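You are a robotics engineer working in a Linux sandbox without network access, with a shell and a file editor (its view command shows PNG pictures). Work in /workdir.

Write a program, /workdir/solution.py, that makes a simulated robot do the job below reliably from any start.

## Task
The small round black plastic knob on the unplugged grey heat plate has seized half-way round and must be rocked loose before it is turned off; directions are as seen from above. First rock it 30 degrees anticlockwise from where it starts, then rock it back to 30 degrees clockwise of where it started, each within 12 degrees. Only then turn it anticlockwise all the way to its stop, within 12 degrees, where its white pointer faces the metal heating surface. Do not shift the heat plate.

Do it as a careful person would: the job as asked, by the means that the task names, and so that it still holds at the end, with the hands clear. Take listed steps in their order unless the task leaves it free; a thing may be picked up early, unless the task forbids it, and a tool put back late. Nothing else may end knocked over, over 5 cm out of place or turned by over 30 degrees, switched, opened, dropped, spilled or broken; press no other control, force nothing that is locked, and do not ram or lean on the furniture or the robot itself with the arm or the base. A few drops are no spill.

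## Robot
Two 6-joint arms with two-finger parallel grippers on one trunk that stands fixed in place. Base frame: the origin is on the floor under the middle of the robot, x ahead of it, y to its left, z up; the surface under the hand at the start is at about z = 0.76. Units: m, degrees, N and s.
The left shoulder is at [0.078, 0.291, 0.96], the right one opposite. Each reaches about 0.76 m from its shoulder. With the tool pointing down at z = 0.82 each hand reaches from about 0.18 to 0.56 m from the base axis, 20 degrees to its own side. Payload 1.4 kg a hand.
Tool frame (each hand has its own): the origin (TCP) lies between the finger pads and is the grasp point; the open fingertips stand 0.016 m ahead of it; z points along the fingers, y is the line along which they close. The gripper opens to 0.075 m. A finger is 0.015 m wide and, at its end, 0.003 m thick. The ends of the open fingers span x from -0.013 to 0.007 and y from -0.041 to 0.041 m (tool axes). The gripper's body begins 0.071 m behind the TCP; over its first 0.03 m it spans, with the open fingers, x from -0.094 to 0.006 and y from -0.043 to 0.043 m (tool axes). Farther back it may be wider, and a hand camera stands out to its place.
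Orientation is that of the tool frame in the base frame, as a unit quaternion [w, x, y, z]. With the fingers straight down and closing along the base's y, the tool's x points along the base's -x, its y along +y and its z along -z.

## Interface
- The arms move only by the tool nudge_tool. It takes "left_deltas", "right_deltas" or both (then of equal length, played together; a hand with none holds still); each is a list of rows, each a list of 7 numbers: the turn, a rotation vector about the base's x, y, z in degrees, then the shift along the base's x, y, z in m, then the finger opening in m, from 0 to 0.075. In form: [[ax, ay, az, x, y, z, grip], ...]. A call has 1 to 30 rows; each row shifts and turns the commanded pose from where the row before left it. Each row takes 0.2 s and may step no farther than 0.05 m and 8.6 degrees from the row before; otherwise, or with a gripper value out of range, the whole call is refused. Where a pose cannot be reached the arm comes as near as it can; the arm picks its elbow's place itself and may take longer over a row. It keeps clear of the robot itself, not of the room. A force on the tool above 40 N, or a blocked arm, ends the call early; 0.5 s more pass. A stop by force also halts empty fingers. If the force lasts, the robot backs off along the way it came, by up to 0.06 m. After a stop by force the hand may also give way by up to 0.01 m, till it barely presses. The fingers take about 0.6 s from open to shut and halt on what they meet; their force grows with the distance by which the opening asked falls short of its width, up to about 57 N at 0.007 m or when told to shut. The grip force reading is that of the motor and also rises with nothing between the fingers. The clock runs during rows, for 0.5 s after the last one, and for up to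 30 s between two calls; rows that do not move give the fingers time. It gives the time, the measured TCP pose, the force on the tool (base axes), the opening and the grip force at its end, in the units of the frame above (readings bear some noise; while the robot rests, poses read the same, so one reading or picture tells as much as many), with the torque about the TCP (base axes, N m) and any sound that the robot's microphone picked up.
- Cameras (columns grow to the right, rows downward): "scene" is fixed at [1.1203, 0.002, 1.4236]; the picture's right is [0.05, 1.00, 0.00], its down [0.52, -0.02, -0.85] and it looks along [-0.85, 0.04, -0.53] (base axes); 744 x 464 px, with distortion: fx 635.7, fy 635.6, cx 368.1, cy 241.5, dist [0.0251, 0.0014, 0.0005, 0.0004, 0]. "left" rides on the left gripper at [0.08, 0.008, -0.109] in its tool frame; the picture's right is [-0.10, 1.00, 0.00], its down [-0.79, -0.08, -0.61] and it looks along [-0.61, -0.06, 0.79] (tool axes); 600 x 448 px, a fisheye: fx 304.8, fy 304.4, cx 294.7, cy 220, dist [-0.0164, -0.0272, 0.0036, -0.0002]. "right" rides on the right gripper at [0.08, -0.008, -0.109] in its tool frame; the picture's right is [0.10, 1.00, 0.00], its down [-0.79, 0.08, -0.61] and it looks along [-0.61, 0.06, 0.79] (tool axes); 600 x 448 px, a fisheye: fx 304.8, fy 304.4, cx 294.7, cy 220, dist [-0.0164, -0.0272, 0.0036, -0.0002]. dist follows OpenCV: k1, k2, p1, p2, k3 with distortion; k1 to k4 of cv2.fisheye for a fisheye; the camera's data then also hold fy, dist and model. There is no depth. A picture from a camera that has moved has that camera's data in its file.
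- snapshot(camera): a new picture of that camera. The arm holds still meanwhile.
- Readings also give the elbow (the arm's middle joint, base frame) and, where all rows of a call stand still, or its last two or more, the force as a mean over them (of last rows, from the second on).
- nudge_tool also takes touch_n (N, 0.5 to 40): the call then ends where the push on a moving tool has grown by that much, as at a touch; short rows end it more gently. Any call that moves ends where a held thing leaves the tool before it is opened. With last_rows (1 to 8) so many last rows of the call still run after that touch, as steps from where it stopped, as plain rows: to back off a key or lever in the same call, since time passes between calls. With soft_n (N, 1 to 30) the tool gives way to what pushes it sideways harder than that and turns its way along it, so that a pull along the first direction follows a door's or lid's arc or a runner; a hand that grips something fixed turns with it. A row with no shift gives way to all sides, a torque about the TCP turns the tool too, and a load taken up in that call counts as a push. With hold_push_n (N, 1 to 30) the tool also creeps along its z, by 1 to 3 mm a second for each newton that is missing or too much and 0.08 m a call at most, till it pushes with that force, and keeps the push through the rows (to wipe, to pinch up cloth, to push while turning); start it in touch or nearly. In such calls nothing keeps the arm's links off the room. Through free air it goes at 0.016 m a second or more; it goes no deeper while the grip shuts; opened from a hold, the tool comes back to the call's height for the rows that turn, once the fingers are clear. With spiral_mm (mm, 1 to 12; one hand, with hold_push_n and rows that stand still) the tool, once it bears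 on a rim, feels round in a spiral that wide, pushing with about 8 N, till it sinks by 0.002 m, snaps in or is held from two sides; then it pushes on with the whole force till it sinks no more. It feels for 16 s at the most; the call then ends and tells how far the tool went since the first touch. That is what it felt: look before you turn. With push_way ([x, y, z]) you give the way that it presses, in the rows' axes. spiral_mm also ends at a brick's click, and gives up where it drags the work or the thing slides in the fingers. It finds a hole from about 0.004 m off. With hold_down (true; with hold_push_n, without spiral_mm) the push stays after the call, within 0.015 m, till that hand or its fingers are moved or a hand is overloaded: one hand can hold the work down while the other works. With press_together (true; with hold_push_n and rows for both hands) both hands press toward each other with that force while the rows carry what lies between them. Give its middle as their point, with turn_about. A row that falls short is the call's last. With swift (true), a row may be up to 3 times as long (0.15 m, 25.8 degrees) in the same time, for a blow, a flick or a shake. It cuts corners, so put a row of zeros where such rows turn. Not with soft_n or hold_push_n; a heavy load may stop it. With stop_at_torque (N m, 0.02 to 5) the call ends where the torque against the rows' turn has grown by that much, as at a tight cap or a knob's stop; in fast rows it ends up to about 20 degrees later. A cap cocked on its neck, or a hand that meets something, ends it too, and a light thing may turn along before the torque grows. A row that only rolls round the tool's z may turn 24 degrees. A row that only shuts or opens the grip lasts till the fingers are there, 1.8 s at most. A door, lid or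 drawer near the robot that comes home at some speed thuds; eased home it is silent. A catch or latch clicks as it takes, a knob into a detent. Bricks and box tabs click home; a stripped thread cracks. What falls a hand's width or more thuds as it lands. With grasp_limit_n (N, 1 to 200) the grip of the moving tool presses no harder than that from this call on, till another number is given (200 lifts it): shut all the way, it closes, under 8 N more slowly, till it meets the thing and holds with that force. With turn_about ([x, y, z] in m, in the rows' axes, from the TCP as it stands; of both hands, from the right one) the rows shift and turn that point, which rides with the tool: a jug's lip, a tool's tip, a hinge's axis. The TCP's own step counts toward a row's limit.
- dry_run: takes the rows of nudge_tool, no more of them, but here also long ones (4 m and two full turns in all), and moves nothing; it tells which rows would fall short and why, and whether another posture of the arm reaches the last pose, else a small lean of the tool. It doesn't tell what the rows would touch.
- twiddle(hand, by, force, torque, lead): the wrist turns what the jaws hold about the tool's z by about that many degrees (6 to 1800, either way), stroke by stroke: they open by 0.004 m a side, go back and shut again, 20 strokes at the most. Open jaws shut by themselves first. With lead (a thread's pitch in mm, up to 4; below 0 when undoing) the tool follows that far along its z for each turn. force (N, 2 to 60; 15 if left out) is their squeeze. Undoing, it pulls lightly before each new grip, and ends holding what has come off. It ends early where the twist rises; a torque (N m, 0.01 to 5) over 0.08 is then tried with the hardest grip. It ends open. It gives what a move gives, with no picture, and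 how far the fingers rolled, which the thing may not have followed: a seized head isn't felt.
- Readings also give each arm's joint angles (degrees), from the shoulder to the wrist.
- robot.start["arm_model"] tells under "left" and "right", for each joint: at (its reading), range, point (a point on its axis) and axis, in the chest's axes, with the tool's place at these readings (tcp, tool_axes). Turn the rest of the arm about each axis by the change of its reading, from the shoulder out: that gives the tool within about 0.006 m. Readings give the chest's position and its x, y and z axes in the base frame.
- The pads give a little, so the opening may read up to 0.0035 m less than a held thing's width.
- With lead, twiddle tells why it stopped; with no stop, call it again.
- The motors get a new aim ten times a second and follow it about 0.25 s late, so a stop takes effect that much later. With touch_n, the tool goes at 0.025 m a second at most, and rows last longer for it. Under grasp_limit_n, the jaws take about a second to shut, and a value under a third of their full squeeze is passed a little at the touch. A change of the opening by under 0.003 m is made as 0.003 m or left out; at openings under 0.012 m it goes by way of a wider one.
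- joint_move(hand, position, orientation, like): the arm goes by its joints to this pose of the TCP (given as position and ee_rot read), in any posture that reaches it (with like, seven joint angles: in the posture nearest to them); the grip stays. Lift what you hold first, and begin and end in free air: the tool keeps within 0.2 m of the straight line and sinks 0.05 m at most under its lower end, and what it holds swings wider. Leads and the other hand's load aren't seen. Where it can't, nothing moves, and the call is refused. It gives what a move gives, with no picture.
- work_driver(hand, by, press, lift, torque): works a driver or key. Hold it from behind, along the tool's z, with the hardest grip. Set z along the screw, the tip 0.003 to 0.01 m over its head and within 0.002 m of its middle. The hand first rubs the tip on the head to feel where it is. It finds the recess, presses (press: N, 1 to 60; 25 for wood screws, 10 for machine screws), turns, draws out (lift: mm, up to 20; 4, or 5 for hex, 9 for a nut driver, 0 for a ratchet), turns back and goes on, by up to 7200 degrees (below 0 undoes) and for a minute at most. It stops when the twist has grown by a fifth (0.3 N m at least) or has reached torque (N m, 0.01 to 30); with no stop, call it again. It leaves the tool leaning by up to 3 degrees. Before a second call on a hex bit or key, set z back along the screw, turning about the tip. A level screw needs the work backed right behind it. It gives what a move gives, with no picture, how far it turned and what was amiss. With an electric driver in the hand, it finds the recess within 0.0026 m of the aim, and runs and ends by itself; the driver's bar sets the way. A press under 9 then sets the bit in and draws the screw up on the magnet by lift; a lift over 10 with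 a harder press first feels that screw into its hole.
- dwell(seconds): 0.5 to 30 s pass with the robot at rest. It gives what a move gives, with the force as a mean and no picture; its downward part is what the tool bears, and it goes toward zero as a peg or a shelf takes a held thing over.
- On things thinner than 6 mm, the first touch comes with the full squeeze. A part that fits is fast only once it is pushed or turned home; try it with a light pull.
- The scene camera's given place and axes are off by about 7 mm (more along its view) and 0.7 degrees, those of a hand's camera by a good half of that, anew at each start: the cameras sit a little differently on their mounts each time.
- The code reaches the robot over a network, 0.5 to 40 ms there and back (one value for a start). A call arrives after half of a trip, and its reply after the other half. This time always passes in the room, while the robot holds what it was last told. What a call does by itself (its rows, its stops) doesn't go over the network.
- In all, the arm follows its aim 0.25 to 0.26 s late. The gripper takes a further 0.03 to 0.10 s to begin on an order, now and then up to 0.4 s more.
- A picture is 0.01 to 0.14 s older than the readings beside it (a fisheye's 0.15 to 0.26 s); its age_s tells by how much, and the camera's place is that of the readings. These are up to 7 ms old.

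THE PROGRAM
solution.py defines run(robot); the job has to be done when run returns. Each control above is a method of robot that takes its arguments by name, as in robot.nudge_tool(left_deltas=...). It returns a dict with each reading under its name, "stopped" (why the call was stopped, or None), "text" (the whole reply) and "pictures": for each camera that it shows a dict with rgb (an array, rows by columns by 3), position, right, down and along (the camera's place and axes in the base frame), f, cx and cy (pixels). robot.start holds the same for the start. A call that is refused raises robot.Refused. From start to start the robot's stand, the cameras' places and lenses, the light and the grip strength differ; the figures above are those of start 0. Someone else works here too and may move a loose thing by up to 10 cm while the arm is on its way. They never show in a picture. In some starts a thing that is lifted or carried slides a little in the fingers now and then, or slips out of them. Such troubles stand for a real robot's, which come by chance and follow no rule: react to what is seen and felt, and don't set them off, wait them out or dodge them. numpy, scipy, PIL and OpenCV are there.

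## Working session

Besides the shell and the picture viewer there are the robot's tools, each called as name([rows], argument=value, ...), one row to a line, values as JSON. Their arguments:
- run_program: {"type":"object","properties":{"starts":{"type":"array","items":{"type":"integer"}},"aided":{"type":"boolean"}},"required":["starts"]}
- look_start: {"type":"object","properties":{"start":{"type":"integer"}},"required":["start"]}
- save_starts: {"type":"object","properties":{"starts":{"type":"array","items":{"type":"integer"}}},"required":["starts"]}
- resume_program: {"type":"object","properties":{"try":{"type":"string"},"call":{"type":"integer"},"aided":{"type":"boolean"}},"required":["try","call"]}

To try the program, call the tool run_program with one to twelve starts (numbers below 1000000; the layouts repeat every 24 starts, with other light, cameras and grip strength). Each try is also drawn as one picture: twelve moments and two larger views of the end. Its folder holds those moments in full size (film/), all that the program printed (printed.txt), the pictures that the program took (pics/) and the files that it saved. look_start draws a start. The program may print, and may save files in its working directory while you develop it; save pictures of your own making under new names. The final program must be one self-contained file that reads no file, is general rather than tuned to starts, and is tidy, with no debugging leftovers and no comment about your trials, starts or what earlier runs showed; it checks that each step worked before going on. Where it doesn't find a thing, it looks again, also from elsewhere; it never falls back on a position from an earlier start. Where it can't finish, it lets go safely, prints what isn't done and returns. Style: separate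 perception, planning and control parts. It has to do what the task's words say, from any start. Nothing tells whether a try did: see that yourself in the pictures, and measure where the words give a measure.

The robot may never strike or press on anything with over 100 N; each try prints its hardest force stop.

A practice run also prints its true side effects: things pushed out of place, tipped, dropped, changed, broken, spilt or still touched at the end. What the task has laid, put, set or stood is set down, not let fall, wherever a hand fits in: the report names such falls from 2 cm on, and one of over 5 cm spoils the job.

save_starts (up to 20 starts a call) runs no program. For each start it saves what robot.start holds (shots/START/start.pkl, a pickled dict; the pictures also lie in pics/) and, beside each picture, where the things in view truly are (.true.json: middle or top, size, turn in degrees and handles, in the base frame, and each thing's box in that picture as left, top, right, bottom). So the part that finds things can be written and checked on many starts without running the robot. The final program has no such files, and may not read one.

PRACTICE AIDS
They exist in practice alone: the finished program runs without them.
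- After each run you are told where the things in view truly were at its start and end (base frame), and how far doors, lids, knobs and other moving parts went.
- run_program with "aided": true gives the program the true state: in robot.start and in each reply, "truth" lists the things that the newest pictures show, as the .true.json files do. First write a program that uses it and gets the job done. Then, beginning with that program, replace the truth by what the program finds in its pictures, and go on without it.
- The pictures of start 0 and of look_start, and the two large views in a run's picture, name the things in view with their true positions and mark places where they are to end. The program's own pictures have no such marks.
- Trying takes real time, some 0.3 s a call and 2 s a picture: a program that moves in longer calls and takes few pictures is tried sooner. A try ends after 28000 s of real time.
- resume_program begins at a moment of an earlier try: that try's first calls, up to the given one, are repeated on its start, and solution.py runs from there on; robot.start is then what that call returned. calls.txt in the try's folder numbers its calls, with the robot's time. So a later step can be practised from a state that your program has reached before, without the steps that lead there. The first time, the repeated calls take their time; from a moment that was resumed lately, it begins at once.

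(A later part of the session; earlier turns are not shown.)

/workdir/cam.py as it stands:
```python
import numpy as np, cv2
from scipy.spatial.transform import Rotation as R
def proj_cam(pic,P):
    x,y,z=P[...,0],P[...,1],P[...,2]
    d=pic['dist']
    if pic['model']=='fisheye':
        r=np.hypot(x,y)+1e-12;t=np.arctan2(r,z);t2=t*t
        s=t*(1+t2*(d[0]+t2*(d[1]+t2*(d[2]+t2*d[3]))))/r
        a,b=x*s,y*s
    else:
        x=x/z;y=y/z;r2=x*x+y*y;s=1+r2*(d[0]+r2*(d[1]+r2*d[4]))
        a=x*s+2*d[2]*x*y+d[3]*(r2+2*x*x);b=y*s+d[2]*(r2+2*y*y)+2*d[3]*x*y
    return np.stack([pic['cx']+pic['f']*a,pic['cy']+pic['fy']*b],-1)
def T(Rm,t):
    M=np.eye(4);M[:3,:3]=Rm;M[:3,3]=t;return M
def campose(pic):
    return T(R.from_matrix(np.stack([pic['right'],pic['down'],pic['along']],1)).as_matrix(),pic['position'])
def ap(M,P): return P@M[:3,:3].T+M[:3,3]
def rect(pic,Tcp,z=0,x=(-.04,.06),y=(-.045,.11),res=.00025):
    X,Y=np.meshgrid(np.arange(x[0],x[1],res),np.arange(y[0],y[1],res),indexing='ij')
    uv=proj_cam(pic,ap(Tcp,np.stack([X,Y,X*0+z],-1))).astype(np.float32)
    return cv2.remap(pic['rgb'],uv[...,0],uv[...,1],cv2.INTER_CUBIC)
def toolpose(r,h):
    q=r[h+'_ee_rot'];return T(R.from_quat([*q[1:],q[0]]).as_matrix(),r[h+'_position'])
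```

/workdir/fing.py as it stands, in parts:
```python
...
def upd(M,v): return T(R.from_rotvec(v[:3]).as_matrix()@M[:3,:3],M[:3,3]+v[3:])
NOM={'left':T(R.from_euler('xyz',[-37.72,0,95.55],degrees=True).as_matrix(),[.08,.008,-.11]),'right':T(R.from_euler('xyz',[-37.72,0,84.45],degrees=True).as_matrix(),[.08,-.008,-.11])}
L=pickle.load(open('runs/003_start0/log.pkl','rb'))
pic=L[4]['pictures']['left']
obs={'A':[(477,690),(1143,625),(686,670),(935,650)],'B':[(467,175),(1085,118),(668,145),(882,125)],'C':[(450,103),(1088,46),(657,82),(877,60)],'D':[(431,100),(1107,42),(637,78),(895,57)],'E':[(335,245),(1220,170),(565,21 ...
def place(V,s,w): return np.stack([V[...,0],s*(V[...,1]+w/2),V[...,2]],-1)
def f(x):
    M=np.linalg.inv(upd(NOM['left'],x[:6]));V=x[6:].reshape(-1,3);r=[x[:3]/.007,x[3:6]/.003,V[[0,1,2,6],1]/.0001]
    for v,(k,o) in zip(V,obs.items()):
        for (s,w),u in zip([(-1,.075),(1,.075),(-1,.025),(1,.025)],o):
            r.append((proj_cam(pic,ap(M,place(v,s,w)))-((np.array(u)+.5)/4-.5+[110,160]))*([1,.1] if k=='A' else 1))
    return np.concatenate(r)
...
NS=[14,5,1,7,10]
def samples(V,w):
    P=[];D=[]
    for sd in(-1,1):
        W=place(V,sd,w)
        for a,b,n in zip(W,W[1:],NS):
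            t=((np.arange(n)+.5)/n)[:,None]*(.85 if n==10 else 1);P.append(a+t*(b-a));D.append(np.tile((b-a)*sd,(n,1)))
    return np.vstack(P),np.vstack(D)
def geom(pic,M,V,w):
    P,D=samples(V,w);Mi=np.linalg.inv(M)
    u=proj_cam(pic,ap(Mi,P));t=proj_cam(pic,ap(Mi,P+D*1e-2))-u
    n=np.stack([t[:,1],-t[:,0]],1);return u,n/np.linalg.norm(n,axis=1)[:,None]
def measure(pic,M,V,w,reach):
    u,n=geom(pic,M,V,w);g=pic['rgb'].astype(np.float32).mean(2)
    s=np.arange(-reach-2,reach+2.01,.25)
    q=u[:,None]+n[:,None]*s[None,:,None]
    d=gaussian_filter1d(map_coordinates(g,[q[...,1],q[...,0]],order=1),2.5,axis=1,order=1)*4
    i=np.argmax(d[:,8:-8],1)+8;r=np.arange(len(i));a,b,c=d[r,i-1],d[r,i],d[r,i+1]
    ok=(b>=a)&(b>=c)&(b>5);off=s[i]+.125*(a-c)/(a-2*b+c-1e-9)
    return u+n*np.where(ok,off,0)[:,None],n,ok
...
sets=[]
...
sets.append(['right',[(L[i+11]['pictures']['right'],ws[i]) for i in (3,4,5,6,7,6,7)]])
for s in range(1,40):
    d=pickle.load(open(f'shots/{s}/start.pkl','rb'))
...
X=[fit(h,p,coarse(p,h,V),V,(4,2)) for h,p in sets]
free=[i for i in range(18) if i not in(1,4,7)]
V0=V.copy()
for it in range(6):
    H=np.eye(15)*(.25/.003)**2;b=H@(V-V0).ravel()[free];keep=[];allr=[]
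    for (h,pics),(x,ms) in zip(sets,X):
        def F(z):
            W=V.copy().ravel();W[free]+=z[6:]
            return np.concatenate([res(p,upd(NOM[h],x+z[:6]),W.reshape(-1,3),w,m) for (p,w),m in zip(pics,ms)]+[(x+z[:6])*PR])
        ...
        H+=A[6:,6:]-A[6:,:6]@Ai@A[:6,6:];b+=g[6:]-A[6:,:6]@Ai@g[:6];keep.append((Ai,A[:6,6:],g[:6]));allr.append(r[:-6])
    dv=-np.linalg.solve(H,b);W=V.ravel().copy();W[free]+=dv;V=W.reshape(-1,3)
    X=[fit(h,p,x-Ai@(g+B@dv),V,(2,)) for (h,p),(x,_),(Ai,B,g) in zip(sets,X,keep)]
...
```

run_program(starts=[1,2,3], aided=true)

```text
start 1: the program ran to its end; ended at 158 s after 138 calls; force stops 0; side effects: none; picture: runs/004_start1/film.png
truly, at the start (base frame, m): heat plate dial middle [0.441, 0.009, 0.812], turned to 90.0 degrees (shut 0.0, open 180.0); heat plate plug middle [0.453, -0.183, 0.781], turned -136.0 degrees; heat plate cord middle [0.494, -0.118, 0.813]; bottle cap middle [0.311, -0.325, 0.883], turned -135.0 degrees; small dish middle [0.375, -0.262, 0.771], turned -135.0 degrees; alcohol bottle middle [0.311, -0.325, 0.824], turned -135.0 degrees; heat plate middle [0.523, -0.028, 0.785], turned -135.0 degrees; phone middle [0.495, -0.339, 0.764], turned -131.0 degrees; small taped carton middle [0.606, -0.207, 0.771], turned -107.0 degrees; bottom cover middle [0.184, -0.205, 0.762], turned -133.0 degrees; phone middle [0.435, -0.407, 0.764], turned -138.0 degrees; screen cloth middle [0.244, -0.409, 0.761], its own corners [[0.246, -0.308, 0.761], [0.148, -0.405, 0.761], [0.241, -0.506, 0.761], [0.339, -0.41, 0.761]], 100% lying open; sealed antistatic bag middle [0.712, -0.118, 0.762]; tester contact pins middle [0.383, -0.503, 0.778], slid to -0.0 (shut 0.0, open 0.002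); battery tester middle [0.339, -0.495, 0.771], turned -135.0 degrees; test key middle [0.301, -0.496, 0.776], slid to -0.0 (shut 0.0, open 0.002)
truly, at the end (base frame, m): heat plate dial middle [0.441, 0.009, 0.812], turned to 90.0 degrees (shut 0.0, open 180.0); heat plate cord middle [0.494, -0.118, 0.813]; heat plate plug middle [0.453, -0.183, 0.781], turned -136.0 degrees; heat plate middle [0.523, -0.028, 0.785], turned -135.0 degrees; small dish middle [0.375, -0.262, 0.771], turned -135.0 degrees; bottom cover middle [0.184, -0.205, 0.762], turned -133.0 degrees; bottle cap middle [0.311, -0.325, 0.883], turned -135.0 degrees; alcohol bottle middle [0.311, -0.325, 0.824], turned -135.0 degrees; precision screwdriver middle [0.619, 0.207, 0.767], turned 39.0 degrees; small taped carton middle [0.606, -0.207, 0.771], turned -107.0 degrees; phone middle [0.495, -0.339, 0.764], turned -131.0 degrees; silver driver swivel middle [0.658, 0.16, 0.77], turned to -0.0 degrees (shut 0.0, open 360.0); opening card middle [0.6, 0.324, 0.763], turned -110.0 degrees; screen cloth middle [0.244, -0.409, 0.761], its own corners [[0.246, -0.308, 0.761], [0.148, -0.405, 0.761], [0.241, -0.506, 0.761], [0.339, -0.41, 0.761]], 100% lying open; notebook cover middle [0.701, 0.064, 0.77], turned to -0.0 degrees (shut 0.0, open 180.0); memory stick middle [0.702, 0.082, 0.775], turned -132.0 degrees
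truly, parts that move: heat plate dial turns from 0 (shut) to 180 (open) degrees: 90 at the start, 90 to 90 on the way, 90 at the end; tester contact pins slides from 0 (shut) to 2 (open) mm: -0 at the start, -0 to -0 on the way, -0 at the end; test key slides from 0 (shut) to 2 (open) mm: -0 at the start, -0 to -0 on the way, -0 at the end; notebook cover turns from 0 (shut) to 180 (open) degrees: -0 at the start, -0 to -0 on the way, -0 at the end; silver driver swivel turns from 0 (shut) to 360 (open) degrees: -0 at the start, -0 to -0 on the way, -0 at the end; earbud case lid turns from 0 (shut) to 105 (open) degrees: -0 at the start, -0 to -0 on the way, -0 at the end; tweezers leg turns from 0 (shut) to 5 (open) degrees: -0 at the start, -0 to -0 on the way, -0 at the end
9.3 [0.4385, 0.0171, 0.8604] [39.7, 49.1, 0.0, 61.3, 53.6, 89.4, 0.5] [3.42, 2.22, 0.91] [0.02, -0.05, 0.02] None
step [-0.    -0.002 -0.   ] right 130.4 [0.4369, 0.0144, 0.8574] [39.6, 49.1, 0.0, 62.0, 53.5, 89.4, 0.5] [5.1, 4.42, 0.38] [0.0, 0.04, -0.01] None
step [-0.    -0.002 -0.   ] right 131.5 [0.4374, 0.0138, 0.8574] [39.5, 49.1, 0.0, 62.0, 53.5, 89.4, 0.4] [4.37, 3.88, 0.42] [0.0, -0.01, -0.1] None
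step [-0.    -0.002 -0.   ] right 132.6 [0.436, 0.0114, 0.854] [39.4, 49.1, 0.0, 62.7, 53.3, 89.4, 0.3] [5.64, 5.11, 0.01] [-0.03, 0.0, -0.05] None
step [-0.    -0.002 -0.   ] right 133.7 [0.4365, 0.0094, 0.8529] [39.2, 48.9, 0.0, 63.3, 53.0, 89.4, 0.1] [5.78, 5.69, 0.35] [-0.07, 0.03, -0.03] None
step [-0.    -0.002 -0.   ] right 134.8 [0.4363, 0.0065, 0.8538] [39.0, 48.4, 0.0, 64.1, 52.8, 89.4, -0.1] [5.98, 5.39, -0.3] [-0.05, 0.0, -0.05] None
go [ 0.491 -0.001  0.862] -25 0.075 right 137.5 [0.4919, 0.0045, 0.8758] [34.6, 68.5, 0.0, 20.6, 80.6, 100.3, 55.1] None [0.16, -0.18, 0.04] None
go [ 0.491 -0.001  0.862] -25 0.06 right 138.7 [0.4959, 0.0054, 0.8682] [34.5, 70.8, 0.0, 17.8, 81.1, 100.6, 55.8] None [0.19, -0.24, 0.01] None
go [ 0.491 -0.001  0.862] -25 0.045 right 139.7 [0.4943, 0.0022, 0.8597] [34.2, 70.9, 0.0, 19.5, 80.7, 100.6, 57.3] None [0.26, -0.36, 0.03] None
go [ 0.491 -0.001  0.862] -25 0.03 right 141.2 [0.4982, 0.0028, 0.8647] [33.9, 71.3, 0.0, 17.7, 81.2, 100.3, 58.0] [-1.94, -0.98, -1.15] [0.38, -0.59, 0.04] None
go [0.396 0.054 0.852] 35 0.075 right 143.7 [0.4036, 0.0358, 0.8416] [44.4, 70.2, 0.0, 25.8, 83.2, 95.5, 20.3] None [0.26, -0.3, -0.01] None
go [0.396 0.054 0.852] 35 0.05 right 144.4 [0.411, 0.0466, 0.8521] [44.6, 70.0, 0.0, 23.6, 82.1, 94.8, 18.8] None [0.48, -0.57, 0.0] None
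go [0.396 0.054 0.852] 35 0.03 right 145.6 [0.4016, 0.0428, 0.8431] [44.9, 70.6, 0.0, 24.6, 82.9, 93.7, 16.6] None [0.36, -0.41, -0.02] None
go [0.391 0.009 0.932] 39 0.075 right 147.7 [0.3756, -0.0031, 0.9344] [43.7, 38.2, 0.0, 63.0, 68.9, 92.2, 3.8] [5.98, 6.52, 2.71] [-0.06, -0.02, -0.02] None
go [ 0.27 -0.2   1.  ] 0 0.075 right 151.2 [0.2714, -0.2005, 1.005] [21.5, 0.0, 0.0, 98.8, 80.5, 90.2, 20.8] [3.11, 1.7, 1.66] [0.01, -0.03, 0.02] None
go [0.33 0.1  0.88] 0 0.03 left 154.1 [0.3263, 0.1032, 0.8824] [32.4, 24.3, 0.0, 97.5, 58.5, 90.0, 32.3] [-3.9, 3.47, -0.5] [0.01, 0.03, -0.02] None
go [ 0.33 -0.06  0.93] 90 0.075 right 158.4 [0.3281, -0.0629, 0.9302] [35.9, 8.9, 0.0, 107.2, 45.3, 66.7, -49.2] [-2.25, -2.53, -0.32] [-0.02, -0.01, -0.04] None

start 2: the program ran to its end; ended at 159 s after 138 calls; force stops 0; side effects: none; picture: runs/004_start2/film.png
truly, at the start (base frame, m): heat plate dial middle [0.476, -0.026, 0.812], turned to 90.0 degrees (shut 0.0, open 180.0); bottle cap middle [0.347, -0.361, 0.883], turned -135.0 degrees; bottom cover middle [0.219, -0.24, 0.762], turned -133.0 degrees; heat plate plug middle [0.488, -0.219, 0.781], turned -136.0 degrees; alcohol bottle middle [0.347, -0.361, 0.824], turned -135.0 degrees; heat plate cord middle [0.53, -0.154, 0.813]; small dish middle [0.41, -0.297, 0.771], turned -135.0 degrees; heat plate middle [0.559, -0.063, 0.785], turned -135.0 degrees; precision screwdriver middle [0.654, 0.172, 0.767], turned 39.0 degrees; screen cloth middle [0.28, -0.445, 0.761], its own corners [[0.282, -0.344, 0.761], [0.184, -0.44, 0.761], [0.277, -0.541, 0.761], [0.375, -0.445, 0.761]], 100% lying open; silver driver swivel middle [0.693, 0.124, 0.77], turned to -0.0 degrees (shut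 0.0, open 360.0); phone middle [0.53, -0.375, 0.764], turned -131.0 degrees; phone middle [0.47, -0.442, 0.764], turned -138.0 degrees; small taped carton middle [0.641, -0.242, 0.771], turned -107.0 degrees; tweezers leg middle [0.707, 0.234, 0.768], turned to -0.0 degrees (shut 0.0, open 5.0); memory stick middle [0.737, 0.047, 0.775], turned -132.0 degrees
truly, at the end (base frame, m): heat plate dial middle [0.476, -0.026, 0.812], turned to 90.0 degrees (shut 0.0, open 180.0); heat plate cord middle [0.53, -0.154, 0.813]; heat plate plug middle [0.488, -0.219, 0.781], turned -136.0 degrees; heat plate middle [0.559, -0.063, 0.785], turned -135.0 degrees; bottom cover middle [0.219, -0.24, 0.762], turned -133.0 degrees; precision screwdriver middle [0.654, 0.172, 0.767], turned 39.0 degrees; opening card middle [0.635, 0.289, 0.763], turned -110.0 degrees; silver driver swivel middle [0.693, 0.124, 0.77], turned to -0.0 degrees (shut 0.0, open 360.0); small taped carton middle [0.641, -0.242, 0.771], turned -107.0 degrees; tweezers leg middle [0.707, 0.234, 0.768], turned to -0.0 degrees (shut 0.0, open 5.0); tweezers middle [0.717, 0.235, 0.768], turned -20.0 degrees; toothbrush middle [0.729, 0.188, 0.77], turned -30.0 degrees; memory stick middle [0.737, 0.047, 0.775], turned -132.0 degrees; notebook cover middle [0.736, 0.029, 0.77], turned to -0.0 degrees (shut 0.0, open 180.0); notebook middle [0.736, 0.029, 0.765], turned -139.0 degrees; spudger middle [0.722, 0.254, 0.765], turned 166.0 degrees
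truly, parts that move: heat plate dial turns from 0 (shut) to 180 (open) degrees: 90 at the start, 90 to 90 on the way, 90 at the end; silver driver swivel turns from 0 (shut) to 360 (open) degrees: -0 at the start, -0 to -0 on the way, -0 at the end; tweezers leg turns from 0 (shut) to 5 (open) degrees: -0 at the start, -0 to -0 on the way, -0 at the end; test key slides from 0 (shut) to 2 (open) mm: -0 at the start, -0 to -0 on the way, -0 at the end; notebook cover turns from 0 (shut) to 180 (open) degrees: -0 at the start, -0 to -0 on the way, -0 at the end; earbud case lid turns from 0 (shut) to 105 (open) degrees: -0 at the start, -0 to -0 on the way, -0 at the end
 130.4 [0.4743, -0.0184, 0.8586] [34.0, 51.7, 0.0, 57.0, 55.6, 89.5, 0.1] [0.78, 0.37, -0.23] [-0.03, -0.02, 0.03] None
step [-0.    -0.002 -0.   ] right 131.6 [0.4743, -0.0192, 0.8582] [33.9, 51.7, 0.0, 57.1, 55.6, 89.5, 0.1] [3.54, 2.56, 0.93] [0.0, -0.03, 0.01] None
step [-0.    -0.002 -0.   ] right 132.7 [0.472, -0.0223, 0.8542] [33.8, 51.6, 0.0, 58.1, 55.5, 89.5, 0.1] [6.47, 4.39, 0.54] [-0.01, 0.02, -0.01] None
step [-0.    -0.002 -0.   ] right 133.9 [0.4712, -0.0232, 0.8532] [33.8, 51.6, 0.0, 58.4, 55.4, 89.5, 0.1] [7.1, 4.88, 0.19] [-0.05, 0.04, -0.01] None
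step [-0.    -0.002 -0.   ] right 135.0 [0.472, -0.0252, 0.8537] [33.5, 51.4, 0.0, 58.6, 55.4, 89.4, 0.0] [6.67, 4.47, -0.53] [-0.04, 0.0, -0.04] None
step [-0.    -0.002 -0.   ] right 136.1 [0.4711, -0.0274, 0.8534] [33.4, 50.9, 0.0, 59.5, 55.0, 89.4, -0.1] [6.92, 5.41, 0.38] [-0.07, 0.01, -0.09] None
go [ 0.526 -0.036  0.862] -25 0.075 right 138.5 [0.513, -0.0345, 0.8618] [29.9, 70.1, 0.0, 20.7, 78.9, 98.3, 41.5] None [-0.01, 0.12, 0.04] None
go [ 0.526 -0.036  0.862] -25 0.06 right 139.8 [0.5129, -0.036, 0.8639] [29.7, 70.4, 0.0, 19.5, 80.0, 98.4, 42.7] None [0.0, 0.07, 0.04] None
go [ 0.526 -0.036  0.862] -25 0.045 right 141.0 [0.5138, -0.0358, 0.8666] [29.7, 70.4, 0.0, 18.9, 80.4, 98.6, 43.6] None [0.03, 0.03, 0.03] None
go [ 0.526 -0.036  0.862] -25 0.03 right 142.3 [0.514, -0.0361, 0.8638] [29.6, 71.2, 0.0, 18.0, 80.9, 98.6, 44.3] None [0.0, 0.08, 0.05] None
go [0.431 0.019 0.852] 35 0.075 right 143.9 [0.4724, -0.0139, 0.8595] [34.1, 71.7, 0.0, 18.1, 84.0, 94.4, 24.9] None [-0.05, -0.07, -0.12] None
go [0.431 0.019 0.852] 35 0.05 right 145.4 [0.4634, -0.0077, 0.8591] [35.3, 72.1, 0.0, 17.5, 84.8, 93.4, 21.1] None [-0.04, -0.07, -0.05] None
go [0.431 0.019 0.852] 35 0.03 right 146.4 [0.4535, -0.0026, 0.8552] [36.5, 72.6, 0.0, 17.5, 85.6, 92.6, 17.0] None [0.0, -0.03, 0.02] None
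go [ 0.426 -0.026  0.932] 33 0.075 right 148.5 [0.4206, -0.0321, 0.9211] [36.6, 39.3, 0.0, 64.3, 63.7, 90.8, 3.3] [1.0, 0.42, -1.53] [-0.03, 0.01, 0.0] None
go [ 0.27 -0.2   1.  ] 0 0.075 right 152.1 [0.2793, -0.1935, 1.0073] [22.6, 1.1, 0.0, 96.9, 80.0, 90.7, 21.3] [2.25, 2.17, 1.26] [-0.01, -0.04, 0.01] None
go [0.33 0.1  0.88] 0 0.03 left 155.0 [0.3265, 0.104, 0.8832] [32.2, 24.0, 0.0, 97.8, 58.2, 89.9, 32.1] [-4.17, 3.09, -0.44] [-0.01, 0.04, -0.06] None
go [ 0.33 -0.06  0.93] 90 0.075 right 159.4 [0.3262, -0.0617, 0.9345] [36.0, 8.6, 0.0, 106.6, 46.3, 66.3, -49.3] [-0.38, -0.12, 1.13] [-0.11, 0.04, -0.05] None

start 3: the program ran to its end; ended at 161 s after 138 calls; force stops 0; side effects: none; picture: runs/004_start3/film.png
truly, at the start (base frame, m): heat plate dial middle [0.405, 0.045, 0.812], turned to 90.0 degrees (shut 0.0, open 180.0); bottle cap middle [0.276, -0.29, 0.883], turned -135.0 degrees; heat plate plug middle [0.417, -0.148, 0.781], turned -136.0 degrees; heat plate cord middle [0.459, -0.083, 0.813]; bottom cover middle [0.149, -0.17, 0.762], turned -133.0 degrees; alcohol bottle middle [0.276, -0.29, 0.824], turned -135.0 degrees; small dish middle [0.339, -0.226, 0.771], turned -135.0 degrees; heat plate middle [0.488, 0.007, 0.785], turned -135.0 degrees; phone middle [0.46, -0.304, 0.764], turned -131.0 degrees; screen cloth middle [0.209, -0.374, 0.761], its own corners [[0.211, -0.273, 0.761], [0.113, -0.37, 0.761], [0.206, -0.471, 0.761], [0.304, -0.374, 0.761]], 100% lying open; precision screwdriver middle [0.584, 0.243, 0.767], turned 39.0 degrees; small taped carton middle [0.571, -0.172, 0.771], turned -107.0 degrees; phone middle [0.4, -0.371, 0.764], turned -138.0 degrees; silver driver swivel middle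 [0.623, 0.195, 0.77], turned to -0.0 degrees (shut 0.0, open 360.0); opening card middle [0.564, 0.359, 0.763], turned -110.0 degrees; memory stick middle [0.666, 0.117, 0.775], turned -132.0 degrees
truly, at the end (base frame, m): heat plate dial middle [0.405, 0.045, 0.812], turned to 90.0 degrees (shut 0.0, open 180.0); heat plate cord middle [0.459, -0.083, 0.813]; heat plate plug middle [0.417, -0.148, 0.781], turned -136.0 degrees; heat plate middle [0.488, 0.007, 0.785], turned -135.0 degrees; small dish middle [0.339, -0.226, 0.771], turned -135.0 degrees; bottle cap middle [0.276, -0.29, 0.883], turned -135.0 degrees; alcohol bottle middle [0.276, -0.29, 0.824], turned -135.0 degrees; bottom cover middle [0.149, -0.17, 0.762], turned -133.0 degrees; small taped carton middle [0.571, -0.172, 0.771], turned -107.0 degrees; precision screwdriver middle [0.584, 0.243, 0.767], turned 39.0 degrees; phone middle [0.46, -0.304, 0.764], turned -131.0 degrees; silver driver swivel middle [0.623, 0.195, 0.77], turned to -0.0 degrees (shut 0.0, open 360.0); phone middle [0.4, -0.371, 0.764], turned -138.0 degrees; notebook cover middle [0.665, 0.1, 0.77], turned to -0.0 degrees (shut 0.0, open 180.0); memory stick middle [0.666, 0.117, 0.775], turned -132.0 degrees; notebook middle [0.665, 0.1, 0.765], turned -139.0 degrees
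truly, parts that move: heat plate dial turns from 0 (shut) to 180 (open) degrees: 90 at the start, 90 to 90 on the way, 90 at the end; silver driver swivel turns from 0 (shut) to 360 (open) degrees: -0 at the start, -0 to -0 on the way, -0 at the end; test key slides from 0 (shut) to 2 (open) mm: -0 at the start, -0 to -0 on the way, -0 at the end; notebook cover turns from 0 (shut) to 180 (open) degrees: -0 at the start, -0 to -0 on the way, -0 at the end; earbud case lid turns from 0 (shut) to 105 (open) degrees: -0 at the start, -0 to -0 on the way, -0 at the end; tweezers leg turns from 0 (shut) to 5 (open) degrees: -0 at the start, -0 to -0 on the way, -0 at the end
45.6, 48.1, 0.0, 63.1, 52.5, 89.6, 0.4] [2.35, 1.92, 0.46] [0.03, -0.03, 0.02] None
step [-0.    -0.002 -0.   ] right 131.2 [0.4021, 0.0514, 0.8598] [45.6, 48.0, 0.0, 63.4, 52.5, 89.6, 0.4] [4.36, 4.11, 0.79] [-0.05, -0.01, 0.02] None
step [-0.    -0.002 -0.   ] right 132.3 [0.3999, 0.048, 0.8546] [45.5, 48.0, 0.0, 64.5, 52.2, 89.6, 0.4] [4.1, 4.16, -0.05] [-0.01, 0.05, 0.0] None
step [-0.    -0.002 -0.   ] right 133.4 [0.4001, 0.0466, 0.8538] [45.4, 48.0, 0.0, 64.8, 52.1, 89.5, 0.3] [5.59, 6.21, 0.23] [-0.06, 0.04, -0.03] None
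step [-0.    -0.002 -0.   ] right 134.5 [0.3989, 0.0452, 0.8535] [45.3, 47.6, 0.0, 65.5, 51.8, 89.5, 0.2] [5.12, 6.09, -0.06] [-0.03, -0.01, -0.04] None
step [-0.    -0.002 -0.   ] right 135.6 [0.3992, 0.043, 0.8526] [45.2, 47.3, 0.0, 66.3, 51.4, 89.5, 0.0] [6.39, 7.26, 0.19] [-0.04, 0.01, 0.0] None
go [0.455 0.035 0.862] -25 0.075 right 139.1 [0.456, 0.0368, 0.8736] [39.6, 70.2, 0.0, 17.5, 85.6, 101.1, 63.4] [-3.59, -2.52, 0.55] [0.04, -0.01, 0.06] None
go [0.455 0.035 0.862] -25 0.06 right 140.6 [0.4543, 0.0338, 0.8606] [39.5, 71.8, 0.0, 17.3, 86.0, 101.2, 63.9] [-1.4, -1.03, 0.7] [0.03, 0.0, 0.04] None
go [0.455 0.035 0.862] -25 0.045 right 142.2 [0.455, 0.0333, 0.8579] [39.4, 71.5, 0.0, 18.6, 85.1, 101.0, 63.8] [-2.46, -1.84, -0.25] [0.0, -0.04, 0.0] None
go [0.455 0.035 0.862] -25 0.03 right 143.7 [0.4557, 0.0347, 0.8642] [39.4, 72.9, 0.0, 14.3, 87.3, 100.9, 64.0] [0.02, -0.04, 0.09] [-0.02, 0.0, 0.05] None
go [0.36  0.09  0.852] 35 0.075 right 145.1 [0.4454, 0.04, 0.863] [40.4, 72.0, 0.0, 16.3, 86.2, 99.5, 57.7] None [0.01, -0.08, 0.0] None
go [0.36  0.09  0.852] 35 0.05 right 146.5 [0.4086, 0.0564, 0.8511] [44.2, 71.6, 0.0, 20.4, 84.6, 95.6, 41.1] None [0.03, -0.06, 0.02] None
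go [0.36  0.09  0.852] 35 0.03 right 147.5 [0.4011, 0.0634, 0.8591] [45.2, 72.9, 0.0, 15.9, 87.1, 94.2, 36.6] None [-0.05, -0.04, -0.03] None
go [0.355 0.045 0.932] 45 0.075 right 150.0 [0.3525, 0.0464, 0.9241] [49.9, 39.1, 0.0, 63.9, 63.2, 91.6, 4.6] [4.38, 5.23, 0.98] [-0.04, 0.01, -0.03] None
go [ 0.27 -0.2   1.  ] 0 0.075 right 153.9 [0.273, -0.1984, 1.0027] [21.8, 0.4, 0.0, 98.9, 79.9, 90.2, 21.2] [3.37, 1.42, 1.33] [-0.02, -0.05, -0.01] None
go [0.33 0.1  0.88] 0 0.03 left 156.8 [0.3269, 0.105, 0.8827] [32.0, 24.1, 0.0, 97.6, 58.4, 89.8, 32.1] [-4.43, 3.21, -0.87] [0.03, -0.03, -0.04] None
go [ 0.33 -0.06  0.93] 90 0.075 right 161.1 [0.3271, -0.0645, 0.9325] [35.6, 8.5, 0.0, 107.1, 46.1, 66.4, -49.8] [-3.18, -2.19, -0.67] [-0.1, 0.04, -0.03] None
```

```bash
cd /workdir; sed -n '2,34p' runs/004_start1/printed.txt | cut -c1-700; python -c "
from cam import *
import pickle
ims=[]
for s in (1,3):
    e=pickle.load(open(f'runs/004_start{s}/log.pkl','rb'))[-1];pic=e['pic']
    M=np.linalg.inv(campose(pic))@toolpose(e['read'],'left')
    Z,X=np.meshgrid(np.arange(-.08,.04,.0002),np.arange(-.07,.05,.0002),indexing='ij')
    uv=proj_cam(pic,ap(M,np.stack([X,X*0-.015,Z],-1))).astype(np.float32)
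    im=cv2.remap(pic['rgb'],uv[...,0],uv[...,1],cv2.INTER_CUBIC)[...,::-1];im=(255*(im/255.)**.55).astype(np.uint8).copy();cv2.circle(im,(350,400),3,(0,255,0),-1);ims.append(im)
cv2.imwrite('v/a.png',np.hstack(ims))"
```

```text
go [0.441 0.009 0.912] -37 0.075 left 6.2 [0.4398, 0.0119, 0.9154] [37.2, 44.7, 0.0, 56.4, 64.1, 90.1, 0.4] [-6.96, 5.52, -2.06] [0.04, 0.05, 0.05] None
{'stopped': None, 'text': 'every row is in reach', 'every row is in reach': '', 'truth': [{'name': 'heat plate dial', 'centre': [0.441, 0.009, 0.812], 'handles': [[0.441, 0.009, 0.815]], 'moves': 'turns', 'axis': [0.0, 0.0, -1.0], 'pivot': [0.441, 0.009, 0.802], 'now': 90.0, 'shut_open': [0.0, 180.0]}, {'name': 'heat plate', 'centre': [0.523, -0.028, 0.785], 'size': [0.13, 0.23, 0.05], 'yaw': -135.0, 'tilt': 0, 'foot_top_z': [0.76, 0.81]}, {'name': 'bottle cap', 'centre': [0.311, -0.325, 0.883], 'size': [0.028, 0.028, 0.016], 'yaw': -135.0, 'tilt': 0, 'foot_top_z': [0.875, 0.891]}, {'name': 'heat plate cord', 'centre': [0.494, -0.118, 0.813], 'corners': [[0.57, -0.145, 0.782], [0.565, -0.132
{'stopped': None, 'text': "left hand would fall short: row 1, 2 (row 1: the arm can't take that pose from this posture; short by 0.253 m and 0.0 degrees; no clear posture reaches the last pose from here)", 'left hand would fall short': "row 1, 2 (row 1: the arm can't take that pose from this posture; short by 0.253 m and 0.0 degrees; no clear posture reaches the last pose from here)", 'truth': [{'name': 'heat plate dial', 'centre': [0.441, 0.009, 0.812], 'handles': [[0.441, 0.009, 0.815]], 'moves': 'turns', 'axis': [0.0, 0.0, -1.0], 'pivot': [0.441, 0.009, 0.802], 'now': 90.0, 'shut_open': [0.0, 180.0]}, {'name': 'heat plate', 'centre': [0.523, -0.028, 0.785], 'size': [0.13, 0.23, 0.05], 'ya
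go [0.441 0.009 0.857] -37 0.075 left 8.0 [0.4465, 0.0072, 0.8611] [37.2, 46.4, 0.0, 66.0, 51.6, 90.1, -0.4] [-0.4, 0.24, 1.9] [0.04, 0.02, 0.08] None
go [0.441 0.009 0.857] -7 0.075 left 10.3 [0.4382, 0.0064, 0.8535] [37.5, 47.0, 0.0, 66.5, 53.4, 96.4, 28.7] [-1.91, 1.91, 0.35] [-0.05, 0.0, -0.05] None
go [0.441 0.009 0.857] 23 0.075 left 12.6 [0.4392, 0.009, 0.8554] [37.4, 49.0, 0.0, 62.2, 61.6, 102.7, 59.3] [-3.79, 3.52, -0.41] [-0.03, 0.02, -0.05] None
go [0.441 0.009 0.857] -7 0.075 left 14.7 [0.4419, 0.0115, 0.8485] [37.4, 48.4, 0.0, 65.0, 54.7, 98.3, 29.8] [6.6, -5.86, 0.01] [0.04, 0.0, 0.03] None
go [0.441 0.009 0.857] -37 0.075 left 17.0 [0.439, 0.0096, 0.8543] [37.3, 47.0, 0.0, 66.3, 52.6, 89.6, 0.1] [0.04, -0.08, -1.39] [0.05, -0.04, 0.02] None
go [0.441 0.009 0.857] -67 0.075 left 19.4 [0.4407, 0.0078, 0.8587] [37.2, 46.7, 0.0, 65.8, 54.2, 81.7, -29.3] [-0.38, -0.12, -1.57] [0.04, -0.05, 0.06] None
go [0.441 0.009 0.857] -97 0.075 left 21.5 [0.4432, 0.0084, 0.8673] [37.2, 48.1, 0.0, 61.1, 62.3, 77.0, -59.4] [-5.08, 3.27, -0.45] [0.01, -0.04, 0.05] None
go [0.441 0.009 0.857] -67 0.075 left 23.8 [0.4392, 0.0077, 0.8498] [37.3, 47.7, 0.0, 66.0, 53.8, 81.4, -29.7] [2.8, -2.0, -0.5] [-0.06, 0.02, -0.07] None
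go [0.441 0.009 0.857] -37 0.075 left 26.1 [0.4407, 0.0103, 0.8527] [37.3, 47.0, 0.0, 66.8, 51.9, 90.0, -0.3] [-0.7, 0.64, -1.89] [-0.06, 0.0, -0.03] None
step [0.    0.    0.002] left 27.2 [0.4404, 0.0104, 0.853] [37.3, 47.0, 0.0, 66.7, 52.0, 90.0, -0.3] [1.23, -0.5, -2.64] [-0.05, 0.02, -0.06] None
step [0.    0.    0.002] left 28.3 [0.44, 0.0104, 0.8541] [37.3, 46.9, 0.0, 66.6, 52.3, 90.0, -0.3] [0.13, 0.17, -2.07] [-0.14, -0.02, -0.04] None
step [0.    0.    0.002] left 29.4 [0.4405, 0.01, 0.8589] [37.3, 46.6, 0.0, 66.0, 53.0, 90.0, -0.3] [-0.79, 0.46, -2.05] [-0.06, 0.02, -0.06] None
step [0.    0.    0.002] left 30.5 [0.441, 0.0103, 0.8603] [37.3, 46.6, 0.0, 65.7, 53.3, 90.0, -0.3] [-0.87, 0.77, -2.33] [-0.05, -0.02, -0.03] None
step [-0.    -0.    -0.002] left 31.6 [0.4408, 0.0101, 0.8603] [37.3, 46.6, 0.0, 65.7, 53.3, 90.0, -0.3] [0.24, -0.07, -1.4] [-0.07, 0.01, -0.05] None
step [-0.    -0.    -0.002] left 32.7 [0.4409, 0.0101, 0.8603] [37.3, 46.6, 0.0, 65.7, 53.2, 90.0, -0.2] [1.17, -0.62, -0.34] [-0.02, 0.03, -0.05] None
step [-0.    -0.    -0.002] left 33.8 [0.4422, 0.0094, 0.8597] [37.3, 46.6, 0.0, 65.9, 52.7, 90.0, -0.3] [3.72, -2.58, 0.35] [0.01, 0.03, -0.07] None
step [-0.    -0.    -0.002] left 34.9 [0.4413, 0.0096, 0.8578] [37.3, 46.5, 0.0, 66.4, 52.3, 90.0, -0.2] [5.76, -4.17, 1.13] [0.02, 0.07, -0.04] None
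step [-0.    -0.    -0.002] left 36.0 [0.4415, 0.0092, 0.8566] [37.3, 46.5, 0.0, 66.7, 51.8, 90.0, -0.2] [4.07, -2.9, 0.91] [0.0, 0.05, -0.01] None
step [-0.    -0.    -0.002] left 37.1 [0.4409, 0.01, 0.854] [37.3, 46.5, 0.0, 67.4, 51.2, 90.0, -0.2] [4.84, -3.35, 0.44] [0.01, 0.06, -0.06] None
step [0.002 0.    0.   ] left 38.2 [0.4418, 0.0104, 0.8539] [37.2, 46.6, 0.0, 67.3, 51.3, 90.0, -0.2] [-3.14, 2.07, -1.29] [-0.03, 0.04, 0.0] None
step [0.002 0.    0.   ] left 39.4 [0.4437, 0.0095, 0.8562] [37.2, 46.6, 0.0, 66.7, 51.5, 90.0, -0.2] [-4.89, 2.93, -1.2] [-0.03, 0.02, -0.02] None
step [0.002 0.    0.   ] left 40.5 [0.4462, 0.0085, 0.859] [37.1, 46.7, 0.0, 65.9, 51.7, 90.0, -0.3] [-6.03, 3.75, -1.21] [-0.06, -0.01, 0.03] None
step [0.002 0.    0.   ] left 41.6 [0.4493, 0.0071, 0.8608] [37.0, 47.1, 0.0, 64.8, 52.1, 90.0, -0.3] [-6.73, 4.08, -0.66] [-0.06, 0.02, 0.01] None
step [-0.002 -0.    -0.   ] left 42.7 [0.4493, 0.0071, 0.8608] [37.0, 47.1, 0.0, 64.8, 52.1, 90.0, -0.3] [-2.73, 1.55, -0.25] [-0.02, -0.04, 0.03] None
step [-0.002 -0.    -0.   ] left 43.8 [0.4474, 0.0076, 0.8594] [37.1, 47.0, 0.0, 65.2, 52.0, 90.0, -0.3] [2.52, -2.35, 1.03] [-0.01, 0.0, 0.03] None
step [-0.002 -0.    -0.   ] left 44.9 [0.4451, 0.0085, 0.8563] [37.1, 46.9, 0.0, 66.0, 51.7, 90.0, -0.3] [3.9, -3.02, 0.79] [0.0, 0.06, -0.02] None
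step [-0.002 -0.    -0.   ] left 46.0 [0.4425, 0.0096, 0.853] [37.2, 46.9, 0.0, 66.9, 51.4, 90.0, -0.2] [3.79, -2.52, -0.24] [-0.01, 0.06, -0.05] None
step [-0.002 -0.    -0.   ] left 47.1 [0.4404, 0.0108, 0.8511] [37.3, 46.7, 0.0, 67.7, 51.1, 90.0, -0.2] [6.08, -4.26, -0.04] [-0.01, 0.05, -0.02] None
step [-0.002 -0.    -0.   ] left 48.2 [0.4383, 0.0111, 0.8514] [37.4, 46.3, 0.0, 68.4, 50.8, 90.0, -0.1] [6.52, -3.74, -0.18] [0.02, 0.04, -0.07] None
step [0.    0.002 0.   ] left 49.3 [0.4375, 0.0122, 0.8514] [37.3, 45.9, 0.0, 69.1, 50.5, 90.0, -0.1] [6.74, -4.46, 0.61] [-0.01, 0.09, 0.01] None
```

View /workdir/v/a.png

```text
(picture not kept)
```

```bash
cd /workdir; python - <<'E'
s=open('fing.py').read()
a=s.index("pic=L[4]");b=s.index("def samples")
s=s[:a]+'''def place(V,s,w): return np.stack([V[...,0],s*(V[...,1]+w/2),V[...,2]],-1)
def mk(p): return np.array([[p[0],p[1],-.036],[p[2],p[3],-.004],[p[4],p[14],p[5]],[p[6],p[14],p[5]],[p[6],p[7],p[5]],[p[8],p[9],p[10]],[p[11],p[12],-.052]])
par=np.array([-.047,.002,-.021,0,-.005,.015,.007,.0025,.007,.007,-.012,.007,.023,0,0])
V=mk(par)
NS=[10,5,3,1,7,10]
'''+s[b:]
s=s.replace("*(.85 if n==10 else 1)","")
s=s.replace("for s in range(1,40):","""for s in (1,2,3):
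    LL=pickle.load(open(f'runs/004_start{s}/log.pkl','rb'))
    for h in NOM: sets.append([h,[(e['pic'],e['read'][h+'_grip_width']) for e in LL if e['cam']==h and e['tag']!='side'][3:]])
for s in range(4,40):""")
s=s.replace("free=[i for i in range(18) if i not in(1,4,7)]\nV0=V.copy()","par0=par.copy()").replace("H@(V-V0).ravel()[free]","H@(par-par0)").replace("W=V.copy().ravel();W[free]+=z[6:]","W=mk(par+z[6:])").replace("W=V.ravel().copy();W[free]+=dv;V=W.reshape(-1,3)","par=par+dv;V=mk(par)")
s=s[:s.index("ims=[]")]+'''
for lo,hi in((.07,1),(.04,.07),(0,.04)):
    o=[]
    for (h,pics),(x,_) in zip(sets,X):
        for p,w in pics:
            if lo<w<=hi:
                u,n=geom(p,upd(NOM[h],x),V,w);ms=measure(p,upd(NOM[h],x),V,w,3);o.append(np.where(ms[2],((ms[0]-u)*n).sum(1),np.nan))
    print(np.nanmedian(o,0).round(1).reshape(2,-1))
pickle.dump([upd(NOM[h],x) for (h,_),(x,_) in zip(sets,X)],open('mounts.pkl','wb'))
'''
open('fing2.py','w').write(s)
E
time python fing2.py
```

```text
0.18642270944492945
0.12335398159987987
0.11921400732951408
0.1148146680851164
0.11380994679506153
0.11404391171673625
[[-47.16, 2.1, -36.0], [-17.71, 0.01, -4.0], [-4.94, 0.07, 10.99], [6.15, 0.07, 10.99], [6.15, 2.74, 10.99], [6.41, 7.42, -16.34], [6.57, 22.19, -52.0]]
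[-0.08 -0.09 -0.07  0.07 -0.25 -3.47] [-0.11 -0.05 -0.04 -0.18 -0.15 -3.42] [0.25 0.25 0.25 3.42 2.65 3.98] [ 0.74  0.57  0.62  9.11  6.2  11.3 ]
[[-0.11 -0.37  0.2  -4.04 -4.04 -0.99]
 [-0.06  0.4   0.2  -3.06 -0.55 -3.73]
 [-0.21 -0.11 -0.18 -7.89  2.01  3.54]
 [-0.22 -0.   -0.26  0.31  3.92 -5.38]
 [-0.67 -0.08 -0.08 -2.49  0.74  7.02]
 [-0.45  0.37  0.    3.34  4.29 -5.96]
 [-0.11  0.56 -0.03 -5.31 -1.52  1.01]
 [-0.4  -0.13 -0.08  8.   -4.71 -5.62]
 [ 0.15 -0.26 -0.46 -3.15  1.03 -4.51]
 [ 0.38 -0.29 -0.15 -0.1  -0.27 -6.09]
 [-0.02 -0.21  0.3   2.2   0.91 -3.62]
 [-0.09 -0.15 -0.38 -1.82 -0.38 -4.74]
 [ 0.01 -0.21 -0.25  1.26  0.13 -7.24]
 [-0.4   0.14  0.14  3.84 -0.12 -2.73]]
[[ 0.   0.  -0.  -0.  -0.  -0.1  0.   0.1  0.   0.   0.   0.1  0.   0.  -0.1  0.   0.  -0.  -0.1  0.1  0.   0.1  0.  -0.  -0.  -0.  -0.   0.  -0.  -0.  -0.   0.  -0.  -0.  -0.  -0. ]
 [ 0.  -0.   0.1  0.1 -0.  -0.  -0.  -0.  -0.1 -0.1 -0.  -0.   0.   0.  -0.   0.   0.  -0.   0.  -0.  -0.   0.  -0.   0.  -0.  -0.   0.  -0.   0.   0.   0.   0.   0.   0.   0.   0. ]]
[[-0.1 -0.1 -0.  -0.1 -0.1 -0.   0.1  0.1  0.   0.1  0.   0.2  0.2  0.2  0.   0.1  0.1 -0.2 -0.   0.1  0.1  0.   0.  -0.   0.   0.1 -0.1  0.   0.1 -0.  -0.  -0.  -0.   0.   0.1  0. ]
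 [-0.   0.   0.   0.1  0.1  0.  -0.  -0.  -0.1 -0.1 -0.   0.  -0.1  0.  -0.1 -0.   0.1  0.   0.  -0.1 -0.  -0.   0.  -0.   0.   0.  -0.  -0.  -0.   0.  -0.   0.1  0.  -0.   0.   0. ]]
[[-0.1 -0.1 -0.   0.1  0.1  0.1 -0.1  0.   0.   0.   0.2  0.1 -0.2  0.  -0.1 -0.2 -0.2 -0.4  0.1 -0.1  0.  -0.  -0.1  0.1 -0.   0.   0.  -0.1  0.  -0.  -0.   0.  -0.1 -0.  -0.1  0.1]
 [ 0.1  0.   0.   0.   0.   0.   0.   0.1  0.1  0.   0.2 -0.   0.  -0.1  0.  -0.2 -0.3 -0.1  0.1 -0.  -0.1 -0.1 -0.  -0.   0.1  0.1 -0.1 -0.  -0.  -0.1 -0.   0.   0.1 -0.  -0.1  0. ]]
real	0m24.905s
user	0m23.493s
sys	0m1.479s
```

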